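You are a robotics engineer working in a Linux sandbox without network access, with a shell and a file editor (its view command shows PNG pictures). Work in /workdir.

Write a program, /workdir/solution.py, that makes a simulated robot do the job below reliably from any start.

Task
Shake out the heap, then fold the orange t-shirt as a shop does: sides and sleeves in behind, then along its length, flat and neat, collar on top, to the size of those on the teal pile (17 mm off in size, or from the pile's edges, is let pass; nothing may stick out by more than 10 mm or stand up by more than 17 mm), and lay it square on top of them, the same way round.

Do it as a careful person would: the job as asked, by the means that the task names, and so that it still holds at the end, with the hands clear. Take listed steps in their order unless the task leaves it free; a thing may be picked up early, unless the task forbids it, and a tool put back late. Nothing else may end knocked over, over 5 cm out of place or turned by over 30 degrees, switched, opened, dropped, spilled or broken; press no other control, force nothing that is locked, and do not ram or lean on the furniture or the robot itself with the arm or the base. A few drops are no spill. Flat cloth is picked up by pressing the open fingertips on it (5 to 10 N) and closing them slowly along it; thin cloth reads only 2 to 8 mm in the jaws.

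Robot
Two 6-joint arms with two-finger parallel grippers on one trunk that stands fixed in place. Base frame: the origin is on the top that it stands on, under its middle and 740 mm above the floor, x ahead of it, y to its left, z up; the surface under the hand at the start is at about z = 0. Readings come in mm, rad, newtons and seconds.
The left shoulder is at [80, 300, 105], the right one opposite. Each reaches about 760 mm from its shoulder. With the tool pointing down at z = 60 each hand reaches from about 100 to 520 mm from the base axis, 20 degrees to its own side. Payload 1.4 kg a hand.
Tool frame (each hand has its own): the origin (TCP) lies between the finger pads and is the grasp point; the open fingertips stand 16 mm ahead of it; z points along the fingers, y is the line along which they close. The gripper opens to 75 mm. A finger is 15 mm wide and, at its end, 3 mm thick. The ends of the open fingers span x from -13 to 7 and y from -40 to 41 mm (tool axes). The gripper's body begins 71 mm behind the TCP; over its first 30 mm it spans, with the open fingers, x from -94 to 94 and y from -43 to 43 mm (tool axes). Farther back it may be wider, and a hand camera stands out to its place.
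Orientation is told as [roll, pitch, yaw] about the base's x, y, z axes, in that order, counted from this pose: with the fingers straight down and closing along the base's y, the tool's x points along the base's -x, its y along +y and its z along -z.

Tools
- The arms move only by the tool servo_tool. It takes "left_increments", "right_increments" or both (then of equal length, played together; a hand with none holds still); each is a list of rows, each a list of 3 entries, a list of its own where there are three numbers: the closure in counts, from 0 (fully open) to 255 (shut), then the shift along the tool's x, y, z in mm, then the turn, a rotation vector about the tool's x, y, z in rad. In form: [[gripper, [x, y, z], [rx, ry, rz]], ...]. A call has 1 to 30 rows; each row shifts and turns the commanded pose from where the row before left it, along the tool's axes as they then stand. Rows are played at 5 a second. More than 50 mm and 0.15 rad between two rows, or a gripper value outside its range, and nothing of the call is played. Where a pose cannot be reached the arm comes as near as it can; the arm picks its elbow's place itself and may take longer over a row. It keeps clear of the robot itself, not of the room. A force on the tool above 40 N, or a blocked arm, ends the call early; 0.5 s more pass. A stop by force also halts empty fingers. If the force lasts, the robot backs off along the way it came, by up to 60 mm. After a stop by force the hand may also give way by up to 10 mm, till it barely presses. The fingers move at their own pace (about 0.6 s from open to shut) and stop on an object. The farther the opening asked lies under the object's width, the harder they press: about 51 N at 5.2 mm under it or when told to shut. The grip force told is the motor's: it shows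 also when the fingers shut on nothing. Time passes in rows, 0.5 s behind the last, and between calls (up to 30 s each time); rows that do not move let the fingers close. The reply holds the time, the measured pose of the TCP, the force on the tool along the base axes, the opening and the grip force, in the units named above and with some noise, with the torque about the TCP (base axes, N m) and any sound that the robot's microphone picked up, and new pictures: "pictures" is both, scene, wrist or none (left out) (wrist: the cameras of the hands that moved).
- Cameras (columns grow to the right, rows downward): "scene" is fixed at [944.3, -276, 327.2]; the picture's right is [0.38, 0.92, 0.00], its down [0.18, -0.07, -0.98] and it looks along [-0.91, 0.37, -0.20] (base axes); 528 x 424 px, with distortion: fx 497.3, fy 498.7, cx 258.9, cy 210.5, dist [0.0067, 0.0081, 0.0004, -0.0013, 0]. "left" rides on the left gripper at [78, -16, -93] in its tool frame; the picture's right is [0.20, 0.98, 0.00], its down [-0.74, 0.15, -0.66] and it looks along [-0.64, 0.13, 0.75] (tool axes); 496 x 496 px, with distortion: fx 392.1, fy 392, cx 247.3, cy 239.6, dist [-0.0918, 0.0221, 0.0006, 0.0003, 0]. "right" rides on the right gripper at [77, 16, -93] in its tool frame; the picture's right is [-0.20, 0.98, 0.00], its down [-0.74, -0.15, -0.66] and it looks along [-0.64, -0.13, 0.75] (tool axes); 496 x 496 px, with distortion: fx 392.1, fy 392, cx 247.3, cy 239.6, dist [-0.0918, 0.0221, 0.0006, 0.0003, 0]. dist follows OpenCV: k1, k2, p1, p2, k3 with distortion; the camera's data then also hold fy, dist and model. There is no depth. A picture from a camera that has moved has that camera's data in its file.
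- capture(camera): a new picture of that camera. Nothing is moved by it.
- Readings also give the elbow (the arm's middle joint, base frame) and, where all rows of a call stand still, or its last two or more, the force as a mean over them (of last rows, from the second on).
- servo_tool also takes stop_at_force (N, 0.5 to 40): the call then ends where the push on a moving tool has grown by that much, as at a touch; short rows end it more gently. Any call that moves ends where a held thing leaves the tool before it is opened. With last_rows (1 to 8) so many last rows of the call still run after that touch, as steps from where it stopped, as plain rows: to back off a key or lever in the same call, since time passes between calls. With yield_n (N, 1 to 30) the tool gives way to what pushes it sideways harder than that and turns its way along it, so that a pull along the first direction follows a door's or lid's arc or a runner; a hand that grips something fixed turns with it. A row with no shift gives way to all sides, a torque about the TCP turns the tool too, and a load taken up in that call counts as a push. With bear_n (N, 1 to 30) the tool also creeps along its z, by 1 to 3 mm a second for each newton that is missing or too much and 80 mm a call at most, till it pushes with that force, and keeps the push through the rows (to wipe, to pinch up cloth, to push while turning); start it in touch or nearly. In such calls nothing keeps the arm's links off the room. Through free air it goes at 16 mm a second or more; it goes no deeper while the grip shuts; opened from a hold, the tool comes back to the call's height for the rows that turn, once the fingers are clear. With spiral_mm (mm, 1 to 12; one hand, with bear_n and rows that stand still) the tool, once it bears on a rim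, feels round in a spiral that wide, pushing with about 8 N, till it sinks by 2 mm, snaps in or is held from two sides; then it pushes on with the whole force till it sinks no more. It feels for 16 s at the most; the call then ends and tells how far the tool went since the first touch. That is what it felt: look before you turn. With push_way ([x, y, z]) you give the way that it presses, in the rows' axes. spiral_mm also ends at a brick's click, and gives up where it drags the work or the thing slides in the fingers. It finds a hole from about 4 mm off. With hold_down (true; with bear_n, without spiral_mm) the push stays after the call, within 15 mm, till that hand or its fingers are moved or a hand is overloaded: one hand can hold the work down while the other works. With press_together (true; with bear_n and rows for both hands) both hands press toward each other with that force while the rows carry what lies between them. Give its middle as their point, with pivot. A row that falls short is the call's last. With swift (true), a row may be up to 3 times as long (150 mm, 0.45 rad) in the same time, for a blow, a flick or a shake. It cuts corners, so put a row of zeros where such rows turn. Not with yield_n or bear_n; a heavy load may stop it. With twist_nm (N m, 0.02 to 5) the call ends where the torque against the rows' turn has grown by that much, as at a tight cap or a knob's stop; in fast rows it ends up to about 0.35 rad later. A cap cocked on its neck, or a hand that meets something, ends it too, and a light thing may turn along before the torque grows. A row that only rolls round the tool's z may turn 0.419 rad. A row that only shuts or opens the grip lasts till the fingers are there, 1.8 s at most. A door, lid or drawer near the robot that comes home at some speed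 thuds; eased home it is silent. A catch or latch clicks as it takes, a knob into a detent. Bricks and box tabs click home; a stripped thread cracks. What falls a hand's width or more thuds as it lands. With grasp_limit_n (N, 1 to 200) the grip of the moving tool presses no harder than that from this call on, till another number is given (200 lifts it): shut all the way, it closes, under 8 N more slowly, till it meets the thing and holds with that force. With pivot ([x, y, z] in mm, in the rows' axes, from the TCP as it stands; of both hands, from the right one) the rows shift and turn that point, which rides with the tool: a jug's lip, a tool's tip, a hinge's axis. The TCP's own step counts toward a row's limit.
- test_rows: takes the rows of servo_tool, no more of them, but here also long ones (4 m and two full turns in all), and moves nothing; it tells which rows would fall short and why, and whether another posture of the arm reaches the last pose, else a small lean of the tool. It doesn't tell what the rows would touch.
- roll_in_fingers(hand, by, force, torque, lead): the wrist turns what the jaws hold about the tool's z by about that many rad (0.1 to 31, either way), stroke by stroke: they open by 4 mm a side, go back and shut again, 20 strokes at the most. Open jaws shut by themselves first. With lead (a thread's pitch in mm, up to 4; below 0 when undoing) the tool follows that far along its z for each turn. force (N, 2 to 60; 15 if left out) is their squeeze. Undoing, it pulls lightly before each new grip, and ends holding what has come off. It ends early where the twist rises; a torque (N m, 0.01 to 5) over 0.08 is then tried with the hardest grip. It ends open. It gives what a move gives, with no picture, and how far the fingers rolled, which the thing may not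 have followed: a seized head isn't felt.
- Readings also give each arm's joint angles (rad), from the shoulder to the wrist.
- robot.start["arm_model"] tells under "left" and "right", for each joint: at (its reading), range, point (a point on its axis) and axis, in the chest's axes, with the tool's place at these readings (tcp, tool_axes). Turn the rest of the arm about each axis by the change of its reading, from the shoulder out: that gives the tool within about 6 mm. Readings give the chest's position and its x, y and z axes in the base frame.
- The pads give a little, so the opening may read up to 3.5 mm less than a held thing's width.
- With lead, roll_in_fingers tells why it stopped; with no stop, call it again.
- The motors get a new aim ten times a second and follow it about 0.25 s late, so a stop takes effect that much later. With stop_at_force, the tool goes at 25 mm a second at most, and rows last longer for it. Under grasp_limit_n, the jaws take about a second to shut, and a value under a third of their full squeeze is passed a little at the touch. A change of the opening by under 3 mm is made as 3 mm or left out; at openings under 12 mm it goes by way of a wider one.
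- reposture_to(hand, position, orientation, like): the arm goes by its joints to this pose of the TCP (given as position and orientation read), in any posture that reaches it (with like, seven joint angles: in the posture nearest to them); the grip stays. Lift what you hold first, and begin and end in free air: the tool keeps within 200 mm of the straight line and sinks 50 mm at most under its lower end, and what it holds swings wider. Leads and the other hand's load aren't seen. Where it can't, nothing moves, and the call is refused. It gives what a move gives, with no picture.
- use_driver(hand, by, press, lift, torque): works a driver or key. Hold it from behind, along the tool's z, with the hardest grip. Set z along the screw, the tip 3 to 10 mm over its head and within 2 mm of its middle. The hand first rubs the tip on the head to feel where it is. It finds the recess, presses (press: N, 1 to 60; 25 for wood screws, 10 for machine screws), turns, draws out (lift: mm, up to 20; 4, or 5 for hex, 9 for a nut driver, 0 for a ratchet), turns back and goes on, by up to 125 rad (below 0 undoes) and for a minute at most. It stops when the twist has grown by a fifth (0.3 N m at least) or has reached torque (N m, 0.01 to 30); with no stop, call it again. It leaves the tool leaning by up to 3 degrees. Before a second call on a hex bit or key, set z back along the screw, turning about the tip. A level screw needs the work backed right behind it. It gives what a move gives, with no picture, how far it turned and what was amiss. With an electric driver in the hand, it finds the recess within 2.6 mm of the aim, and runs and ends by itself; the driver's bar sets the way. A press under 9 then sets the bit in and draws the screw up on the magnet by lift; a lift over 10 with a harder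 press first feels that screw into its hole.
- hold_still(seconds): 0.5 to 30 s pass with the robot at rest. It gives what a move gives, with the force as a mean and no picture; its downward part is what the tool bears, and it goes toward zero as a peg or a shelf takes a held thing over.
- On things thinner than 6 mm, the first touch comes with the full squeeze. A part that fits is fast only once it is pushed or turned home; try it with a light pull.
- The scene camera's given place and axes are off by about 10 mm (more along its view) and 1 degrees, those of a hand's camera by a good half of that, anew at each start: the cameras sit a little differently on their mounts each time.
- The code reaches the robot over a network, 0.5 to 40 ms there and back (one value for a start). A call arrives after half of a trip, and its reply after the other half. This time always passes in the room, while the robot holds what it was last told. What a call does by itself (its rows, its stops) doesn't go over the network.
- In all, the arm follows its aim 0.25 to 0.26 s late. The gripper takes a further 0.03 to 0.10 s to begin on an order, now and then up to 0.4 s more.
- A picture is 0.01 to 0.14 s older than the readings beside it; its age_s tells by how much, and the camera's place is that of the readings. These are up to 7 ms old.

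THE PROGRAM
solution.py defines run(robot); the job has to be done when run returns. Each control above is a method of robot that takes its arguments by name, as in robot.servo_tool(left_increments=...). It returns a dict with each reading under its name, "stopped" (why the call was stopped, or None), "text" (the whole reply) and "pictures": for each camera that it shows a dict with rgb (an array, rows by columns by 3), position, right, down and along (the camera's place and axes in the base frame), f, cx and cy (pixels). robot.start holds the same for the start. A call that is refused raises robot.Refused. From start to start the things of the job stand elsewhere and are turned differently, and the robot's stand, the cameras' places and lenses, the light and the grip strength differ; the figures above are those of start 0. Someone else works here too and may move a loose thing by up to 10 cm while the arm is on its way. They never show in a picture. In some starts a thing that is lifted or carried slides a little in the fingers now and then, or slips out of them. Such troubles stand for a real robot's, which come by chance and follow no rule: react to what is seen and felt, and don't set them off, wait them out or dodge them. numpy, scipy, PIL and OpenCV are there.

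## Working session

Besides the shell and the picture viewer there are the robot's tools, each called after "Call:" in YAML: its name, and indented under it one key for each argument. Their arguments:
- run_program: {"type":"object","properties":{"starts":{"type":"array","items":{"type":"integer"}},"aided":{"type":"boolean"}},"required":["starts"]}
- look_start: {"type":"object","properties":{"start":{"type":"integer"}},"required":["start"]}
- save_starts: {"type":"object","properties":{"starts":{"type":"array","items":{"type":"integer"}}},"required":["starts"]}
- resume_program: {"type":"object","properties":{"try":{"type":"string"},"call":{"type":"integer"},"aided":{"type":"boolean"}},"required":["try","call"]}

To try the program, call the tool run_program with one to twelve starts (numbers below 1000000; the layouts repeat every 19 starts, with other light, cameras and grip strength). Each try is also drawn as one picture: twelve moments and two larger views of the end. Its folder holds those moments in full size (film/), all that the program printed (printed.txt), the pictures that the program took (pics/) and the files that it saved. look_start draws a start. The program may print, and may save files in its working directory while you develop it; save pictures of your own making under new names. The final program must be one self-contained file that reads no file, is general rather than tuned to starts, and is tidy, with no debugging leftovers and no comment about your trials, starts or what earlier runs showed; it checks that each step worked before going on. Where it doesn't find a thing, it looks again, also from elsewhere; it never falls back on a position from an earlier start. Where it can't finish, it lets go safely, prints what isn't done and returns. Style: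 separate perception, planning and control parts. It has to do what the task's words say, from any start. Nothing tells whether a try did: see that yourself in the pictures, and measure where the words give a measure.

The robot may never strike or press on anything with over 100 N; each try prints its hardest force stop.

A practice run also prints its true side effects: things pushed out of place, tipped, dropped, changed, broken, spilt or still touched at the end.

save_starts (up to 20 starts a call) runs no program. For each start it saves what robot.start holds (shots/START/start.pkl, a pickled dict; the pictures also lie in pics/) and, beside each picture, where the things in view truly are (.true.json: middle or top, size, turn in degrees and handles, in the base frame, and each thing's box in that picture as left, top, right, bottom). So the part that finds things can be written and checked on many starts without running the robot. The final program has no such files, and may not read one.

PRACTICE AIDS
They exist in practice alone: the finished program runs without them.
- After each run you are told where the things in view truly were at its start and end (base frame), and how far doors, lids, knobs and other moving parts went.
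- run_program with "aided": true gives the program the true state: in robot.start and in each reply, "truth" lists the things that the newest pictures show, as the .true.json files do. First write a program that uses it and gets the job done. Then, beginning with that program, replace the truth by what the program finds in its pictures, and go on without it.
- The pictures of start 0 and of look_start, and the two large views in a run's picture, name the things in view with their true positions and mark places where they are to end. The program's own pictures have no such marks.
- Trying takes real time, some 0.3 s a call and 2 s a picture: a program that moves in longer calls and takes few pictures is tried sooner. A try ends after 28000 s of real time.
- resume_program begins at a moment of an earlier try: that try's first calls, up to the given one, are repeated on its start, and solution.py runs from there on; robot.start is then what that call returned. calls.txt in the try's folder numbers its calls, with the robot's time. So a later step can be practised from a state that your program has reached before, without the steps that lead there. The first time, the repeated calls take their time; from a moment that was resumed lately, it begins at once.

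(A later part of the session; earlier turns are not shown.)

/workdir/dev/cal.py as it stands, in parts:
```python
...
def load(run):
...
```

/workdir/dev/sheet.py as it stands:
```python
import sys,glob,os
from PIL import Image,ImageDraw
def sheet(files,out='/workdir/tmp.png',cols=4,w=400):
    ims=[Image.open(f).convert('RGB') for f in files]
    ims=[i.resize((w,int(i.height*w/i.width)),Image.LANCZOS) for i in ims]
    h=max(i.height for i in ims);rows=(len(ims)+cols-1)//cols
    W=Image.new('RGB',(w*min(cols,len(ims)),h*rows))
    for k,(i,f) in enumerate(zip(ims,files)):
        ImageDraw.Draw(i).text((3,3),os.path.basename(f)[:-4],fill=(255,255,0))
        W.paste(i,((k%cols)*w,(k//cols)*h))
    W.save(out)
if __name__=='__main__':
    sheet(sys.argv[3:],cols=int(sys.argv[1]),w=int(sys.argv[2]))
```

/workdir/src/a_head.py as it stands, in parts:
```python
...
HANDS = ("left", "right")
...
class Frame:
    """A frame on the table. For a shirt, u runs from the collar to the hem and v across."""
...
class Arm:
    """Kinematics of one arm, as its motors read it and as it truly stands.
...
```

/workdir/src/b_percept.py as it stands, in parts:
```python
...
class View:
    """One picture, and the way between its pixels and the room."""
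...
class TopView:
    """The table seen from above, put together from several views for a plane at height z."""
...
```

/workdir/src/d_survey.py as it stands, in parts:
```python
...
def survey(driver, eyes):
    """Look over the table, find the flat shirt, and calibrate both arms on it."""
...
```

Call:
run_program:
  starts: [1,2,6,12]
  aided: true

```text
start 1: the program ran to its end; ended at 49 s after 31 calls; force stops 0; side effects: none; picture: runs/007_start1/film.png
truly, at the start (base frame, mm): orange t-shirt middle [302.0, -85.0, 2.0], its own corners (two of the hem, then the upper outer ends) [[525.0, 92.0, 2.0], [541.0, -241.0, 2.0], [199.0, -343.0, 3.0], [175.0, 161.0, 3.0]], the middle of its top edge [99.0, -95.0, 2.0], 100% lying open; folded teal t-shirt middle [360.0, 358.0, 31.0], turned 72.0 degrees; folded teal t-shirt middle [350.0, 356.0, 10.0], turned 69.0 degrees
truly, at the end (base frame, mm): orange t-shirt middle [310.0, -75.0, 5.0], its own corners (two of the hem, then the upper outer ends) [[524.0, 79.0, 11.0], [517.0, -219.0, 18.0], [256.0, -288.0, 1.0], [220.0, 147.0, 1.0]], the middle of its top edge [108.0, -89.0, 2.0], 88% lying open; folded teal t-shirt middle [360.0, 358.0, 31.0], turned 72.0 degrees; folded teal t-shirt middle [350.0, 356.0, 10.0], turned 69.0 degrees

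start 2: the program ran to its end; ended at 52 s after 31 calls; force stops 0; side effects: none; picture: runs/007_start2/film.png
truly, at the start (base frame, mm): orange t-shirt middle [288.0, -26.0, 2.0], its own corners (two of the hem, then the upper outer ends) [[514.0, 147.0, 2.0], [524.0, -186.0, 2.0], [181.0, -282.0, 3.0], [166.0, 223.0, 3.0]], the middle of its top edge [85.0, -32.0, 2.0], 100% lying open; folded teal t-shirt middle [337.0, 416.0, 31.0], turned 76.0 degrees; folded teal t-shirt middle [328.0, 416.0, 10.0], turned 73.0 degrees
truly, at the end (base frame, mm): orange t-shirt middle [310.0, -112.0, 8.0], its own corners (two of the hem, then the upper outer ends) [[511.0, 2.0, 15.0], [503.0, -96.0, 15.0], [193.0, -288.0, 1.0], [270.0, -183.0, 40.0]], the middle of its top edge [112.0, -106.0, 14.0], 52% lying open; folded teal t-shirt middle [337.0, 416.0, 31.0], turned 76.0 degrees; folded teal t-shirt middle [328.0, 416.0, 10.0], turned 73.0 degrees

start 6: the program ran to its end; ended at 50 s after 31 calls; force stops 0; side effects: none; picture: runs/007_start6/film.png
truly, at the start (base frame, mm): orange t-shirt middle [297.0, -73.0, 2.0], its own corners (two of the hem, then the upper outer ends) [[528.0, 94.0, 2.0], [529.0, -239.0, 2.0], [183.0, -326.0, 3.0], [181.0, 179.0, 3.0]], the middle of its top edge [94.0, -74.0, 2.0], 100% lying open; folded teal t-shirt middle [396.0, 424.0, 31.0], turned 89.0 degrees; folded teal t-shirt middle [386.0, 422.0, 10.0], turned 87.0 degrees
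truly, at the end (base frame, mm): orange t-shirt middle [305.0, -64.0, 4.0], its own corners (two of the hem, then the upper outer ends) [[528.0, 90.0, 3.0], [493.0, -234.0, 2.0], [260.0, -271.0, 1.0], [185.0, 174.0, 2.0]], the middle of its top edge [103.0, -81.0, 2.0], 91% lying open; folded teal t-shirt middle [396.0, 424.0, 31.0], turned 89.0 degrees; folded teal t-shirt middle [386.0, 422.0, 10.0], turned 87.0 degrees

start 12: the program ran to its end; ended at 50 s after 31 calls; force stops 0; side effects: none; picture: runs/007_start12/film.png
truly, at the start (base frame, mm): orange t-shirt middle [294.0, -8.0, 2.0], its own corners (two of the hem, then the upper outer ends) [[543.0, 131.0, 2.0], [505.0, -200.0, 2.0], [152.0, -246.0, 3.0], [208.0, 255.0, 3.0]], the middle of its top edge [92.0, 14.0, 2.0], 100% lying open; folded teal t-shirt middle [400.0, 511.0, 31.0], turned 73.0 degrees; folded teal t-shirt middle [390.0, 510.0, 10.0], turned 71.0 degrees
truly, at the end (base frame, mm): orange t-shirt middle [309.0, -31.0, 5.0], its own corners (two of the hem, then the upper outer ends) [[487.0, 111.0, 2.0], [513.0, -200.0, 2.0], [156.0, -238.0, 2.0], [305.0, 154.0, 1.0]], the middle of its top edge [111.0, 25.0, 2.0], 82% lying open; folded teal t-shirt middle [400.0, 511.0, 31.0], turned 73.0 degrees; folded teal t-shirt middle [390.0, 510.0, 10.0], turned 71.0 degrees
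```

```bash
cd /workdir; grep -v -e park -e look_from runs/007_start2/log.txt | cut -c1-220; for i in 1 6 12; do echo; grep -e FAIL -e '^m' -e dq runs/007_start$i/log.txt | cut -c1-200; done; python3 dev/sheet.py 4 450 runs/007_start{1,2,6,12}/m1.png runs/007_start{1,2,6,12}/m2.png
```

```text
m1 left sleeve yaw -0.54 lean 0.00
  [2] pinch      t=2.8 real=3 l aim[214.2 200.9  70. ] off[8.3 1.  4.2] z[   1   -1 -100] F[0. 0. 1.] w=36.0 
  [3] pinch      t=3.8 real=4 l aim[214.2 200.9  14. ] off[ 7.5 -0.5  3.1] z[   1   -1 -100] F[-0.5  0.5  1.4] w=36.0 
  [4] pinch      t=4.9 real=10 l aim[209.7 201.1  -2.7] off[ 4.7 -0.4  7.6] z[   1   -1 -100] F[ 0.6 -0.6  8.3] w=36.0 
   dq [ 11.3   6.2  29.3 -29.1   2.7  13.2] tau [  0.6 147.9 181.1 -16.1  20.7  -5.3] tipz 4.861283517836442
  [5] pinch      t=6.9 real=25 l aim[200.6 185.9  -2.8] off[5.6 2.7 7.9] z[   2    1 -100] F[2.1 1.2 7.4] w=2.4 
m1 pinched own [[438, 167, 2], [433, -166, 2], [86, -247, 2], [101, 250, 6]] neck [2. 6.] top 16.0 open 1.0 {}
  [6] side       t=8.8 real=41 l aim[209.4  68.4  93.8] off[ 1.5  0.8 -1.8] z[ -1  23 -97] F[-0.8  3.  -0.7] w=2.0 
m1 top own [[437, 109, 17], [433, -165, 2], [86, -247, 2], [114, 134, 95]] neck [3. 7.] top 108.0 open 0.87 {}
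  [7] side       t=11.6 real=65 l aim[ 272.  -181.   -14.6] off[ 5.6 -2.  21.5] z[ 26 -12 -96] F[0.  1.7 4.4] w=2.0 
m1 over own [[427, 33, 19], [433, -166, 2], [86, -248, 1], [181, -146, 29]] neck [ 23. -61.] top 34.0 open 0.58 {}
  [8] side       t=12.8 real=75 l aim[ 272.  -181.   -14.6] off[ 6.4 -1.5 21. ] z[ 26 -12 -96] F[0.8 0.9 7.1] w=29.9 
  [9] side       t=14.1 real=84 l aim[ 260.8 -188.4   26.2] off[  1.2   3.7 -10.7] z[ 26 -14 -96] F[-0.3  0.9 -0.1] w=30.3 
m1 own [[419, 20, 19], [423, -180, 2], [77, -256, 1], [166, -159, 39]] neck [ 16. -65.] top 40.0 open 0.58 {}
m2 right hem yaw 0.03 lean 0.15
  [17] pinch      t=29.2 real=104 r aim[ 500.7 -178.2   70. ] off[ 1.5 -0.7 -4.1] z[ 14   1 -99] F[-4.1 -0.5 -1.3] w=40.1 
  [18] pinch      t=30.1 real=105 r aim[ 500.7 -178.2   13.9] off[ 3.9  1.2 -3.8] z[ 14   1 -99] F[ 2.9  1.1 -0.1] w=40.1 
  [19] pinch      t=31.2 real=111 r aim[ 490.9 -180.8  -13.6] off[11.5  3.2 14.7] z[ 16   1 -99] F[3.2 0.8 7.6] w=40.1 
   dq [ 2.5 15.5 33.1  1.9  6.5  4.5] tau [  4.8 361.2 274.5  75.8   1.4  -2.8] tipz 1.0979216993660206
  [20] pinch      t=33.2 real=121 r aim[ 490.6 -171.   -13.8] off[ 9.6 -1.6 15.7] z[ 16   1 -99] F[-0.4 -0.9  6.5] w=2.0 
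m2 pinched own [[426, 8, 16], [420, -165, 1], [76, -255, 1], [167, -160, 39]] neck [ 16. -65.] top 40.0 open 0.57 {}
  [21] side       t=35.1 real=134 r aim[ 498.8 -118.2   41.2] off[-1.2 -2.5  2.4] z[ 15   1 -99] F[-2.7 -1.2 -1. ] w=2.0 
m2 top own [[425, 12, 15], [416, -106, 34], [82, -257, 2], [169, -155, 41]] neck [ 18. -69.] top 55.0 open 0.52 {}
  [22] side       t=36.9 real=146 r aim[497.5 -78.3  16. ] off[-0.2 -0.3  4.6] z[ 15   1 -99] F[1.  0.5 0.5] w=2.0 
m2 over own [[428, 21, 15], [418, -68, 16], [104, -257, 2], [179, -151, 43]] neck [ 26. -74.] top 54.0 open 0.5 {}
  [23] side       t=38.0 real=152 r aim[497.5 -78.3  16. ] off[-0.3 -0.3  4. ] z[ 15   1 -99] F[-1.4 -2.3 -0.3] w=29.9 
  [24] side       t=39.4 real=157 r aim[518.7 -25.7  70.7] off[ -1.1  -3.8 -11.2] z[ 30  10 -95] F[ 1.5  0.4 -1.1] w=29.9 
m2 own [[428, 21, 15], [417, -76, 15], [101, -258, 1], [181, -156, 40]] neck [ 26. -74.] top 48.0 open 0.52 {}

m1 left sleeve yaw -0.52 lean 0.00
m1 right hem yaw 0.05 lean 0.60
   dq [ -0.9  22.2  10.2 -18.    9.    2.5] tau [  2.6 154.1 145.  -16.9  19.2  -1.8] tipz 3.5338074636737313
   dq [ -7.3  54.4   3.6  41.1 -17.5  -1.2] tau [ 31.4 198.   65.5 -50.6 -27.6  13.4] tipz 8.334718129993256
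m1 pinched own [[423, 169, 3], [436, -156, 2], [88, -241, 2], [107, 251, 10]] neck [ 3. 12.] top 21.0 open 1.0 {}
  [6] side       t=10.0 real=52 l aim[218.3  60.9  83.4] off[0. 0. 0.] z[ -1  17 -99] F[-1.4  1.6 -0.2] w=2.0 FAIL None ['left hand out of reach, approached as far as the arm can: row 6 (row 6: the ar
  [6] side       t=10.0 real=52 r aim[506.6  23.5  45.3] off[-0.2 10.3 -8.4] z[ 55  19 -81] F[1.8 2.2 0.1] w=1.7 FAIL None ['left hand out of reach, approached as far as the arm can: row 6 (row 6: the
m1 top own [[424, 125, 33], [436, -157, 2], [88, -241, 2], [119, 189, 81]] neck [ 4. 13.] top 99.0 open 0.92 {}
  [7] side       t=10.7 real=61 l aim[223.8  50.7  85.4] off[0. 0. 0.] z[  0  16 -99] F[-1.2  1.7 -0.7] w=2.0 FAIL None ['left hand out of reach, approached as far as the arm can: row 1 (row 1: the ar
  [7] side       t=10.7 real=61 r aim[509.  -22.5  16. ] off[-1.7 52.2 22.5] z[ 55  19 -81] F[ 1.   1.2 -0.4] w=1.7 FAIL None ['left hand out of reach, approached as far as the arm can: row 1 (row 1: 
m1 over own [[426, 119, 33], [436, -157, 2], [88, -241, 2], [125, 178, 84]] neck [ 4. 13.] top 101.0 open 0.9 {}
  [9] side       t=12.7 real=71 l aim[222.2  45.4  97.7] off[0. 0. 0.] z[ -1  16 -99] F[-1.5  2.8 -0.1] w=29.9 FAIL None ['left hand out of reach, approached as far as the arm can: row 1 (row 1: the a
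  [9] side       t=12.7 real=71 r aim[511.1 -62.4  76. ] off[ -2.5  86.7 -21.8] z[ 55  19 -81] F[ 1.3  0.6 -1.2] w=29.6 FAIL None ['left hand out of reach, approached as far as the arm can: row 1 (row
  [10] park       t=14.3 real=72 l aim[283.3 405.4 197.8] off[ 4.8 -4.  -1.5] z[ 25  11 -96] F[0.8 0.6 1.4] w=74.8 FAIL None ['right hand out of reach, approached as far as the arm can: row 5 (row 5: 
  [10] park       t=14.3 real=72 r aim[ 371.7 -229.1  247. ] off[0. 0. 0.] z[ 47 -28 -83] F[ 0.9  0.6 -0.3] w=75.1 FAIL None ['right hand out of reach, approached as far as the arm can: row 5 (row 5: 
m1 own [[431, 163, 11], [436, -157, 2], [88, -241, 2], [135, 235, 1]] neck [ 4. 13.] top 23.0 open 1.0 {}
m2 right mid yaw 0.05 lean 0.00
   dq [  9.3  25.    8.  -32.2   7.1  -1.8] tau [  4.4 157.4 120.8 -10.8  14.3   4.3] tipz 3.824737152175395
m2 pinched own [[432, 153, 11], [429, -170, 3], [89, -247, 2], [133, 236, 1]] neck [8. 8.] top 21.0 open 1.0 {}
m2 top own [[432, 153, 11], [413, -168, 8], [125, -223, 1], [132, 237, 1]] neck [8. 7.] top 48.0 open 0.93 {}
m2 over own [[432, 153, 11], [409, -142, 23], [145, -199, 1], [132, 237, 1]] neck [8. 7.] top 30.0 open 0.87 {}
m2 own [[432, 153, 11], [410, -144, 18], [145, -199, 1], [132, 237, 1]] neck [8. 7.] top 32.0 open 0.88 {}

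m1 left hem yaw 0.00 lean 0.45
   dq [ 4.3 34.6 18.  25.9  4.8  3.5] tau [-12.  218.3 151.3  37.3   7.9  -5. ] tipz 2.7159011170423586
m1 pinched own [[430, 174, 2], [441, -156, 2], [95, -250, 2], [86, 253, 1]] neck [ 2. -1.] top 8.0 open 1.0 {}
m1 top own [[430, 175, 2], [441, -156, 2], [95, -250, 2], [85, 253, 1]] neck [ 2. -1.] top 8.0 open 1.0 {}
m1 over own [[430, 175, 2], [441, -156, 2], [95, -250, 2], [85, 253, 1]] neck [ 2. -1.] top 8.0 open 1.0 {}
m1 own [[435, 162, 2], [440, -156, 2], [95, -250, 2], [91, 253, 2]] neck [2. 0.] top 16.0 open 1.0 {}
m2 right mid yaw 0.00 lean 0.00
   dq [  0.9  12.2  27.4 -34.3   8.8   2.7] tau [ 22.4 197.2 133.4 -33.2   6.5   8. ] tipz 4.177576902736508
m2 pinched own [[433, 162, 3], [435, -171, 2], [106, -255, 2], [91, 247, 2]] neck [ 7. -8.] top 16.0 open 1.0 {}
m2 top own [[434, 161, 3], [411, -167, 2], [145, -224, 1], [91, 247, 2]] neck [ 8. -7.] top 53.0 open 0.95 {}
m2 over own [[434, 161, 2], [394, -160, 2], [165, -198, 1], [91, 247, 2]] neck [ 8. -8.] top 32.0 open 0.9 {}
m2 own [[434, 161, 3], [398, -162, 2], [165, -198, 1], [91, 247, 2]] neck [ 8. -8.] top 29.0 open 0.91 {}

m1 left mid yaw -0.11 lean 0.00
   dq [  2.   18.7  14.6 -14.5   8.2   2.6] tau [  9.  219.3 177.1   9.   21.8  -2.3] tipz 2.104474664757012
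m1 pinched own [[430, 176, 2], [432, -156, 2], [94, -245, 2], [92, 257, 2]] neck [2. 6.] top 14.0 open 1.0 {}
m1 top own [[406, 170, 2], [432, -156, 2], [94, -245, 2], [144, 219, 1]] neck [2. 6.] top 57.0 open 0.94 {}
m1 over own [[386, 155, 2], [441, -158, 2], [91, -243, 2], [182, 168, 2]] neck [13. 12.] top 26.0 open 0.84 {}
m1 own [[381, 141, 2], [443, -165, 2], [91, -243, 2], [196, 163, 1]] neck [18. 13.] top 28.0 open 0.82 {}
m2 right sleeve yaw 0.46 lean 0.00
  [19] pinch      t=29.8 real=91 r aim[ 200.9 -224.2   15.3] off[0. 0. 0.] z[   1    1 -100] F[-0.2  0.5  1.5] w=40.0 FAIL None ["right hand out of reach, approached as far as the arm can: row 1 (row 
   dq [0. 0. 0. 0. 0. 0.] tau [-10.6  19.9  32.4  -3.7  12.   -0.6] tipz 15.341446272112407
  [20] pinch      t=31.1 real=93 r aim[ 200.4 -224.6   15. ] off[0. 0. 0.] z[   1    1 -100] F[-0.2  0.1  0.8] w=33.0 FAIL None ["right hand out of reach, approached as far as the arm can: row 1 (row 
m2 pinched own [[381, 141, 2], [443, -165, 2], [91, -243, 2], [196, 163, 1]] neck [18. 13.] top 28.0 open 0.82 {}
m2 top own [[381, 141, 2], [443, -165, 2], [92, -244, 2], [196, 163, 1]] neck [18. 13.] top 28.0 open 0.82 {}
m2 over own [[381, 141, 2], [443, -165, 2], [92, -244, 2], [196, 163, 1]] neck [18. 13.] top 28.0 open 0.82 {}
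m2 own [[381, 141, 2], [443, -165, 2], [92, -244, 2], [196, 163, 1]] neck [18. 13.] top 28.0 open 0.82 {}
```

View /workdir/tmp.png

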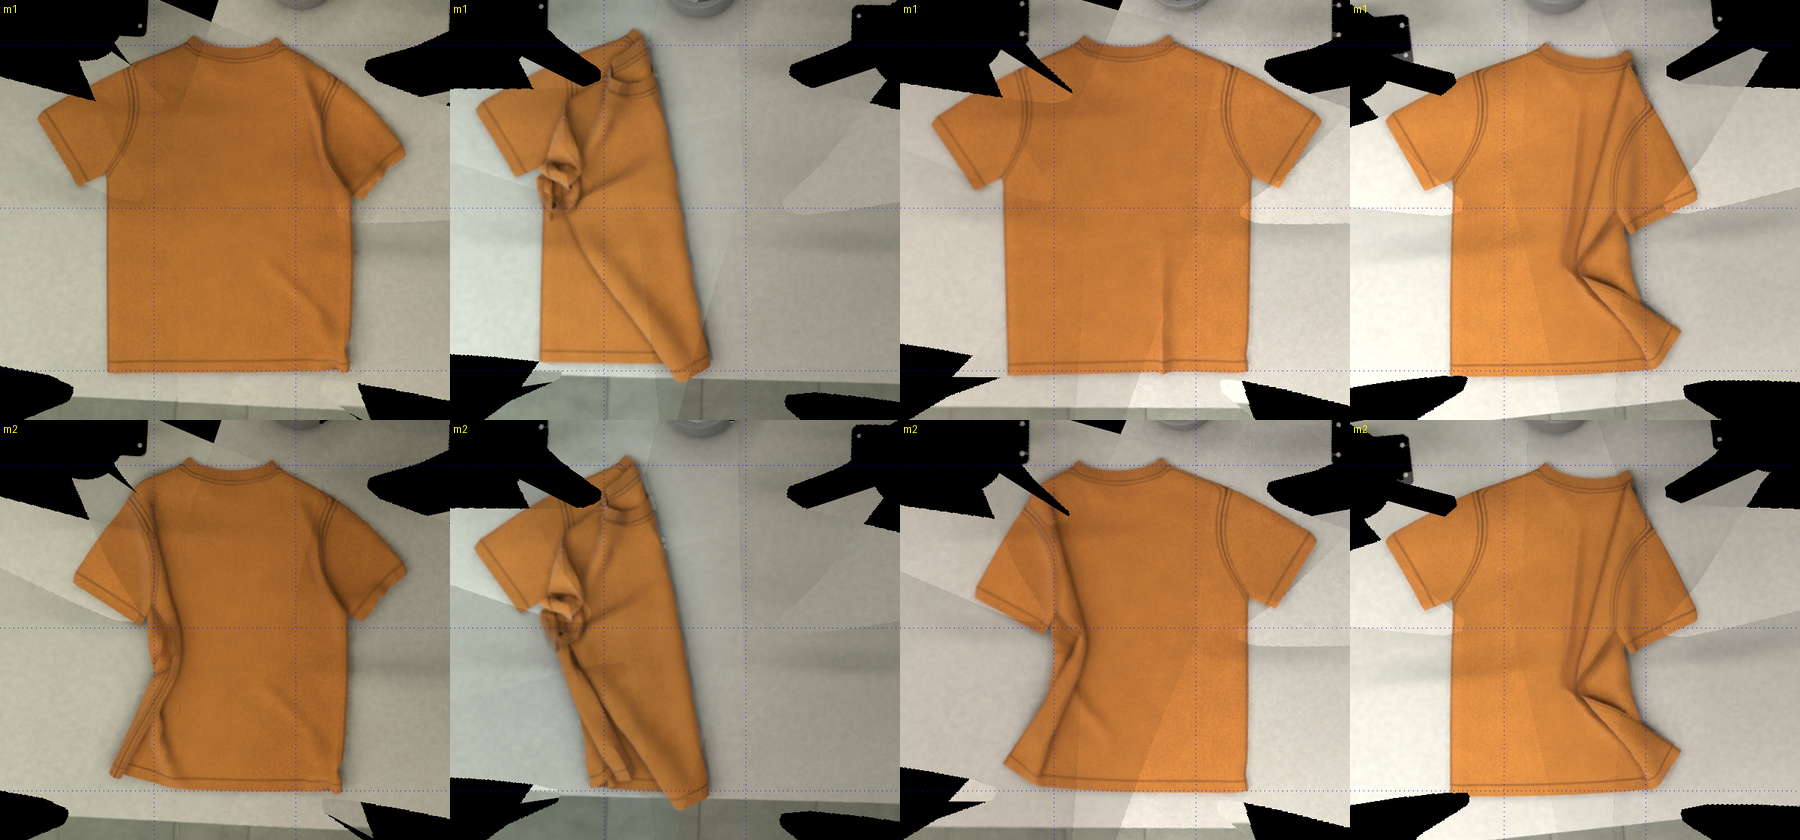

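```bash
cd /workdir; grep -h FAIL runs/007*/log.txt | sed 's/.*FAIL//' | sort | uniq | cut -c1-230 | head -8; cat > dev/load.py <<'E'
import sys,pickle,os
src=''.join(open('/workdir/src/'+f).read() for f in('a_head.py','b_percept.py','c_control.py','d_survey.py'))
exec(src)
np.set_printoptions(precision=1, suppress=True, linewidth=200)
def load_survey(run):
    s,V,e,sh,f=pickle.load(open(run+'/survey.pkl','rb'))
    arms={h:Arm(s['arm_model'][h],np.array(s['chest position'])) for h in HANDS}
    for h in HANDS: arms[h].errors=e[h]
    views=[]
    for rgb,lab,lens,dist,given,post,h in V:
        v=View.__new__(View);v.rgb,v.labels,v.lens,v.distortion,v.given,v.posture,v.arm=rgb,lab,lens,dist,given,post,arms[h];views.append(v)
    return s,arms,views,Frame(*sh)
E
python3 - <<'E'
exec(open('/workdir/dev/load.py').read())
ims=[]
for i in (3,16,14,12):
    s,arms,views,sh=load_survey(f'/workdir/runs/006_start{i}')
    t=TopView(views+[View(s['pictures']['scene'])],Frame(np.zeros(2),0),(-300,900),(-900,900),0,2.0);im=t.rgb.copy()
    im[::50,::4]=(0,0,255);im[::4,::50]=(0,0,255)
    for y in(-300,0,300): cv2.circle(im,(450+y//2,150+(30 if y else 0)),8,(255,0,0),-1)
    ims.append(im)
cv2.imwrite('/workdir/tmp.png',np.vstack([np.hstack(ims[:2]),np.hstack(ims[2:])])[...,::-1])
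E
```

```text
 None ["right hand out of reach, approached as far as the arm can: row 1 (row 1: the arm would meet the robot's body; short by 11.0 mm and 0.0 rad)"]
 None ["right hand out of reach, approached as far as the arm can: row 1 (row 1: the arm would meet the robot's body; short by 17.0 mm and 0.017 rad)"]
 None ['left hand out of reach, approached as far as the arm can: row 1 (row 1: the arm would meet the other arm; short by 34.0 mm and 0.052 rad)']
 None ['left hand out of reach, approached as far as the arm can: row 1 (row 1: the arm would meet the other arm; short by 5.0 mm and 0.0 rad)']
 None ['left hand out of reach, approached as far as the arm can: row 6 (row 6: the arm would meet the other arm; short by 23.0 mm and 0.035 rad)']
 None ['right hand out of reach, approached as far as the arm can: row 5 (row 5: joint 4 at its end (1 is at the shoulder); short by 31.0 mm and 0.052 rad)']
```

View /workdir/tmp.png

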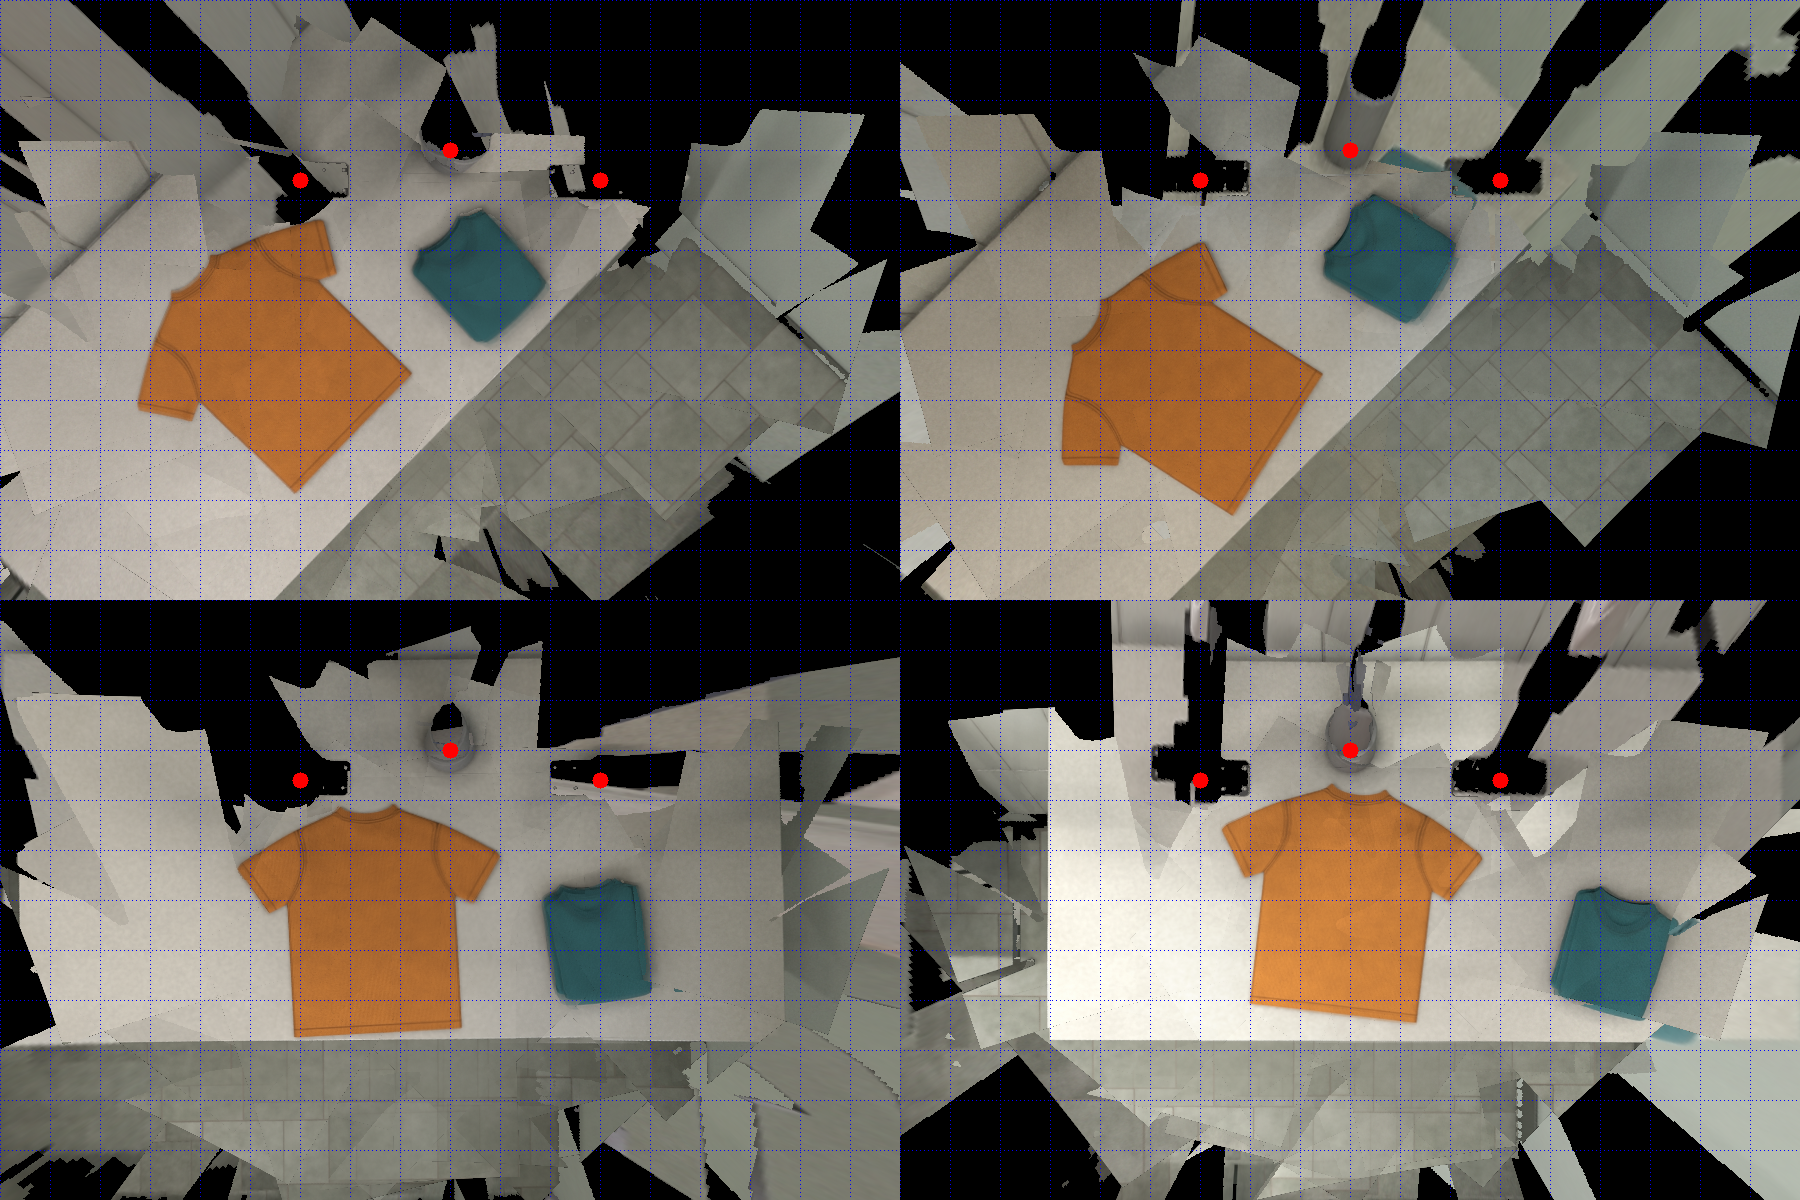

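```bash
cd /workdir; ls; wc -l src/*.py dev/*.py; cat src/a_head.py
```

```text
__pycache__
all_scene.png
cache
dev
pics
runs
shots
solution.py
src
start0
tmp.png
  169 src/a_head.py
  242 src/b_percept.py
  161 src/c_control.py
   44 src/d_survey.py
  103 src/x_dev.py
   79 dev/cal.py
   41 dev/cal2.py
   82 dev/cal3.py
   14 dev/cal4.py
   16 dev/e1.py
   18 dev/e2.py
    8 dev/e3.py
   26 dev/e4.py
   34 dev/kin.py
   60 dev/lib0.py
   12 dev/load.py
   13 dev/sheet.py
   15 dev/tips.py
   13 dev/views.py
 1150 total
"""Fold the orange t-shirt as a shop does and lay it on the teal pile."""
from dataclasses import dataclass

import cv2
import numpy as np
from scipy.spatial.transform import Rotation

HANDS = ("left", "right")
UP = np.array([0.0, 0.0, 1.0])
TOOL_DOWN = np.diag([-1.0, 1.0, -1.0])
TIP = np.array([0.0, 0.0, 16.0])        # the point between the fingertips, tool axes
FULL_OPEN = 75.0


class Trouble(Exception):
    """A step that could not be done."""


# ---------------------------------------------------------------- geometry

def cross(a, b):
    return np.stack([a[..., 1] * b[..., 2] - a[..., 2] * b[..., 1],
                     a[..., 2] * b[..., 0] - a[..., 0] * b[..., 2],
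                     a[..., 0] * b[..., 1] - a[..., 1] * b[..., 0]], -1)


def turn(vector):
    """Rotation matrix of a rotation vector."""
    return cv2.Rodrigues(np.asarray(vector, float))[0]


def turn_between(first, second):
    """Rotation vector, in the outer frame, that takes one orientation to another."""
    return Rotation.from_matrix(second @ first.T).as_rotvec()


def unit(vector):
    return np.asarray(vector, float) / np.linalg.norm(vector)


def heading(angle):
    return np.array([np.cos(angle), np.sin(angle)])


def bearing(vector):
    return float(np.arctan2(vector[1], vector[0]))


def wrap(angle):
    return (angle + np.pi) % (2 * np.pi) - np.pi


def lifted(point, z):
    return np.array([point[0], point[1], z], float)


@dataclass
class Frame:
    """A frame on the table. For a shirt, u runs from the collar to the hem and v across."""
    origin: np.ndarray
    angle: float

    @property
    def axes(self):
        return np.array([heading(self.angle), heading(self.angle + np.pi / 2)])

    def world(self, uv):
        return np.asarray(uv, float) @ self.axes + self.origin

    def local(self, xy):
        return (np.asarray(xy, float)[..., :2] - self.origin) @ self.axes.T


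def nearest_edge(points, polygon):
    """For each point: distance outside the nearest edge's line, its normal, and the plain distance."""
    along = np.roll(polygon, -1, 0) - polygon
    offset = points[:, None] - polygon
    share = np.clip((offset * along).sum(2) / (along * along).sum(1), 0, 1)
    offset = offset - share[..., None] * along
    distance = np.linalg.norm(offset, axis=2)
    row, edge = np.arange(len(points)), distance.argmin(1)
    normal = np.c_[along[edge, 1], -along[edge, 0]]
    normal /= np.linalg.norm(normal, axis=1)[:, None]
    return (offset[row, edge] * normal).sum(1), normal, distance[row, edge]


class Arm:
    """Kinematics of one arm, as its motors read it and as it truly stands.

    The errors are: joint offsets (6), the camera's shift and turn on its mount (6),
    the foot's shift (3) and tilt (2), and the gains of the first four joints (4).
    """
    JOINTS = [0, 1, 3, 4, 5, 6]
    SPREAD = np.r_[0.015, 0.015, 0.02, 0.05, 0.04, 0.06, 4, 4, 7, [0.012] * 3, [25] * 3, [0.005] * 2, [0.005] * 4]
    FLEX = np.array([0, 0.0010, 0.0025, 0.0035, 0.005, 0.007])     # rad for each N m of weight
    MASSES = np.array([1.2, 1.0, 1.3])

    def __init__(self, model, chest):
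        self.home = np.array(model["at"])[self.JOINTS]
        self.limits = np.array(model["range"])[self.JOINTS]
        self.points = np.array(model["point"])[self.JOINTS] + chest
        self.axes = np.array([unit(model["axis"][j]) for j in self.JOINTS])
        self.tcp = np.array(model["tcp"]) + chest
        self.tool = Rotation.from_matrix(np.array(model["tool_axes"]).T).as_matrix()
        self.foot = self.points[0, :2]
        self.errors = np.zeros(len(self.SPREAD))

    def chain(self, q):
        """TCP, tool axes, joint points and joint axes by the motors' readings."""
        rotation, shift, points, axes = np.eye(3), np.zeros(3), [], []
        for point, axis, angle in zip(self.points, self.axes, q - self.home):
            points.append(rotation @ point + shift)
            axes.append(rotation @ axis)
            rotation = rotation @ turn(axis * angle)
            shift = points[-1] - rotation @ point
        return rotation @ self.tcp + shift, rotation @ self.tool, np.array(points), np.array(axes)

    def posture(self, q):
        """All that the errors' effect depends on at these readings."""
        tcp, _, points, axes = self.chain(q)
        centres = np.array([points[1] + points[2], points[2] + points[3], points[4] + tcp]) / 2
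        borne = np.arange(6)[:, None] <= np.array([1, 2, 5])
        lever = (cross(centres - points[:, None], -0.0098 * UP) * axes[:, None]).sum(2)
        return q, points, axes, (lever * borne) @ self.MASSES

    def correction(self, posture, errors=None):
        """Rotation and shift that take the hand from where it is read to where it is."""
        errors = self.errors if errors is None else errors
        q, points, axes, torque = posture
        slip = errors[:6] + self.FLEX * torque + np.r_[errors[17:21], 0, 0] * (q - self.home)
        rotation = turn([errors[15], errors[16], 0])
        shift = points[0] - rotation @ points[0] + errors[12:15]
        for point, axis, angle in zip(points, axes, slip):
            fixed = rotation @ point + shift
            rotation = rotation @ turn(axis * angle)
            shift = fixed - rotation @ point
        return rotation, shift

    def true_pose(self, q):
        """Where the fingertips are, and the tool's axes."""
        tcp, tool, _, _ = self.chain(q)
        rotation, shift = self.correction(self.posture(q))
        return rotation @ (tcp + tool @ TIP) + shift, rotation @ tool

    def seed(self, tip, tool):
        """Readings from which the solver finds the usual posture for this pose."""
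        azimuth = bearing(tip[:2] - self.foot)
        roll = wrap(bearing(-tool[:, 0]) - azimuth)
        return np.array([azimuth * self.axes[0, 2], 0.3, 1.5, 1.1, 1.57, np.clip(roll * self.axes[5, 2], -2, 2)])

    def solve(self, tip, tool, q=None, margin=0.04):
        """Readings that truly put the fingertips there, and by how much (mm) they miss."""
        q = self.seed(tip, tool) if q is None else np.array(q, float)
        last = np.inf
        for step in range(30):
            here, axes_here = self.true_pose(q)
            miss = np.r_[tip - here, 200 * turn_between(axes_here, tool)]
            size = np.linalg.norm(miss)
            if size < 0.1 or (step > 5 and size > 0.98 * last):
                break
            last = size
            _, _, points, axes = self.chain(q)
            jacobian = np.vstack([cross(axes, here - points).T, 200 * axes.T])
            change = np.linalg.solve(jacobian.T @ jacobian + 30 * np.eye(6), jacobian.T @ miss)
            change *= min(1.0, 0.4 / max(np.abs(change).max(), 1e-9))
            q = np.clip(q + change, self.limits[:, 0] + margin, self.limits[:, 1] - margin)
        return q, size
```

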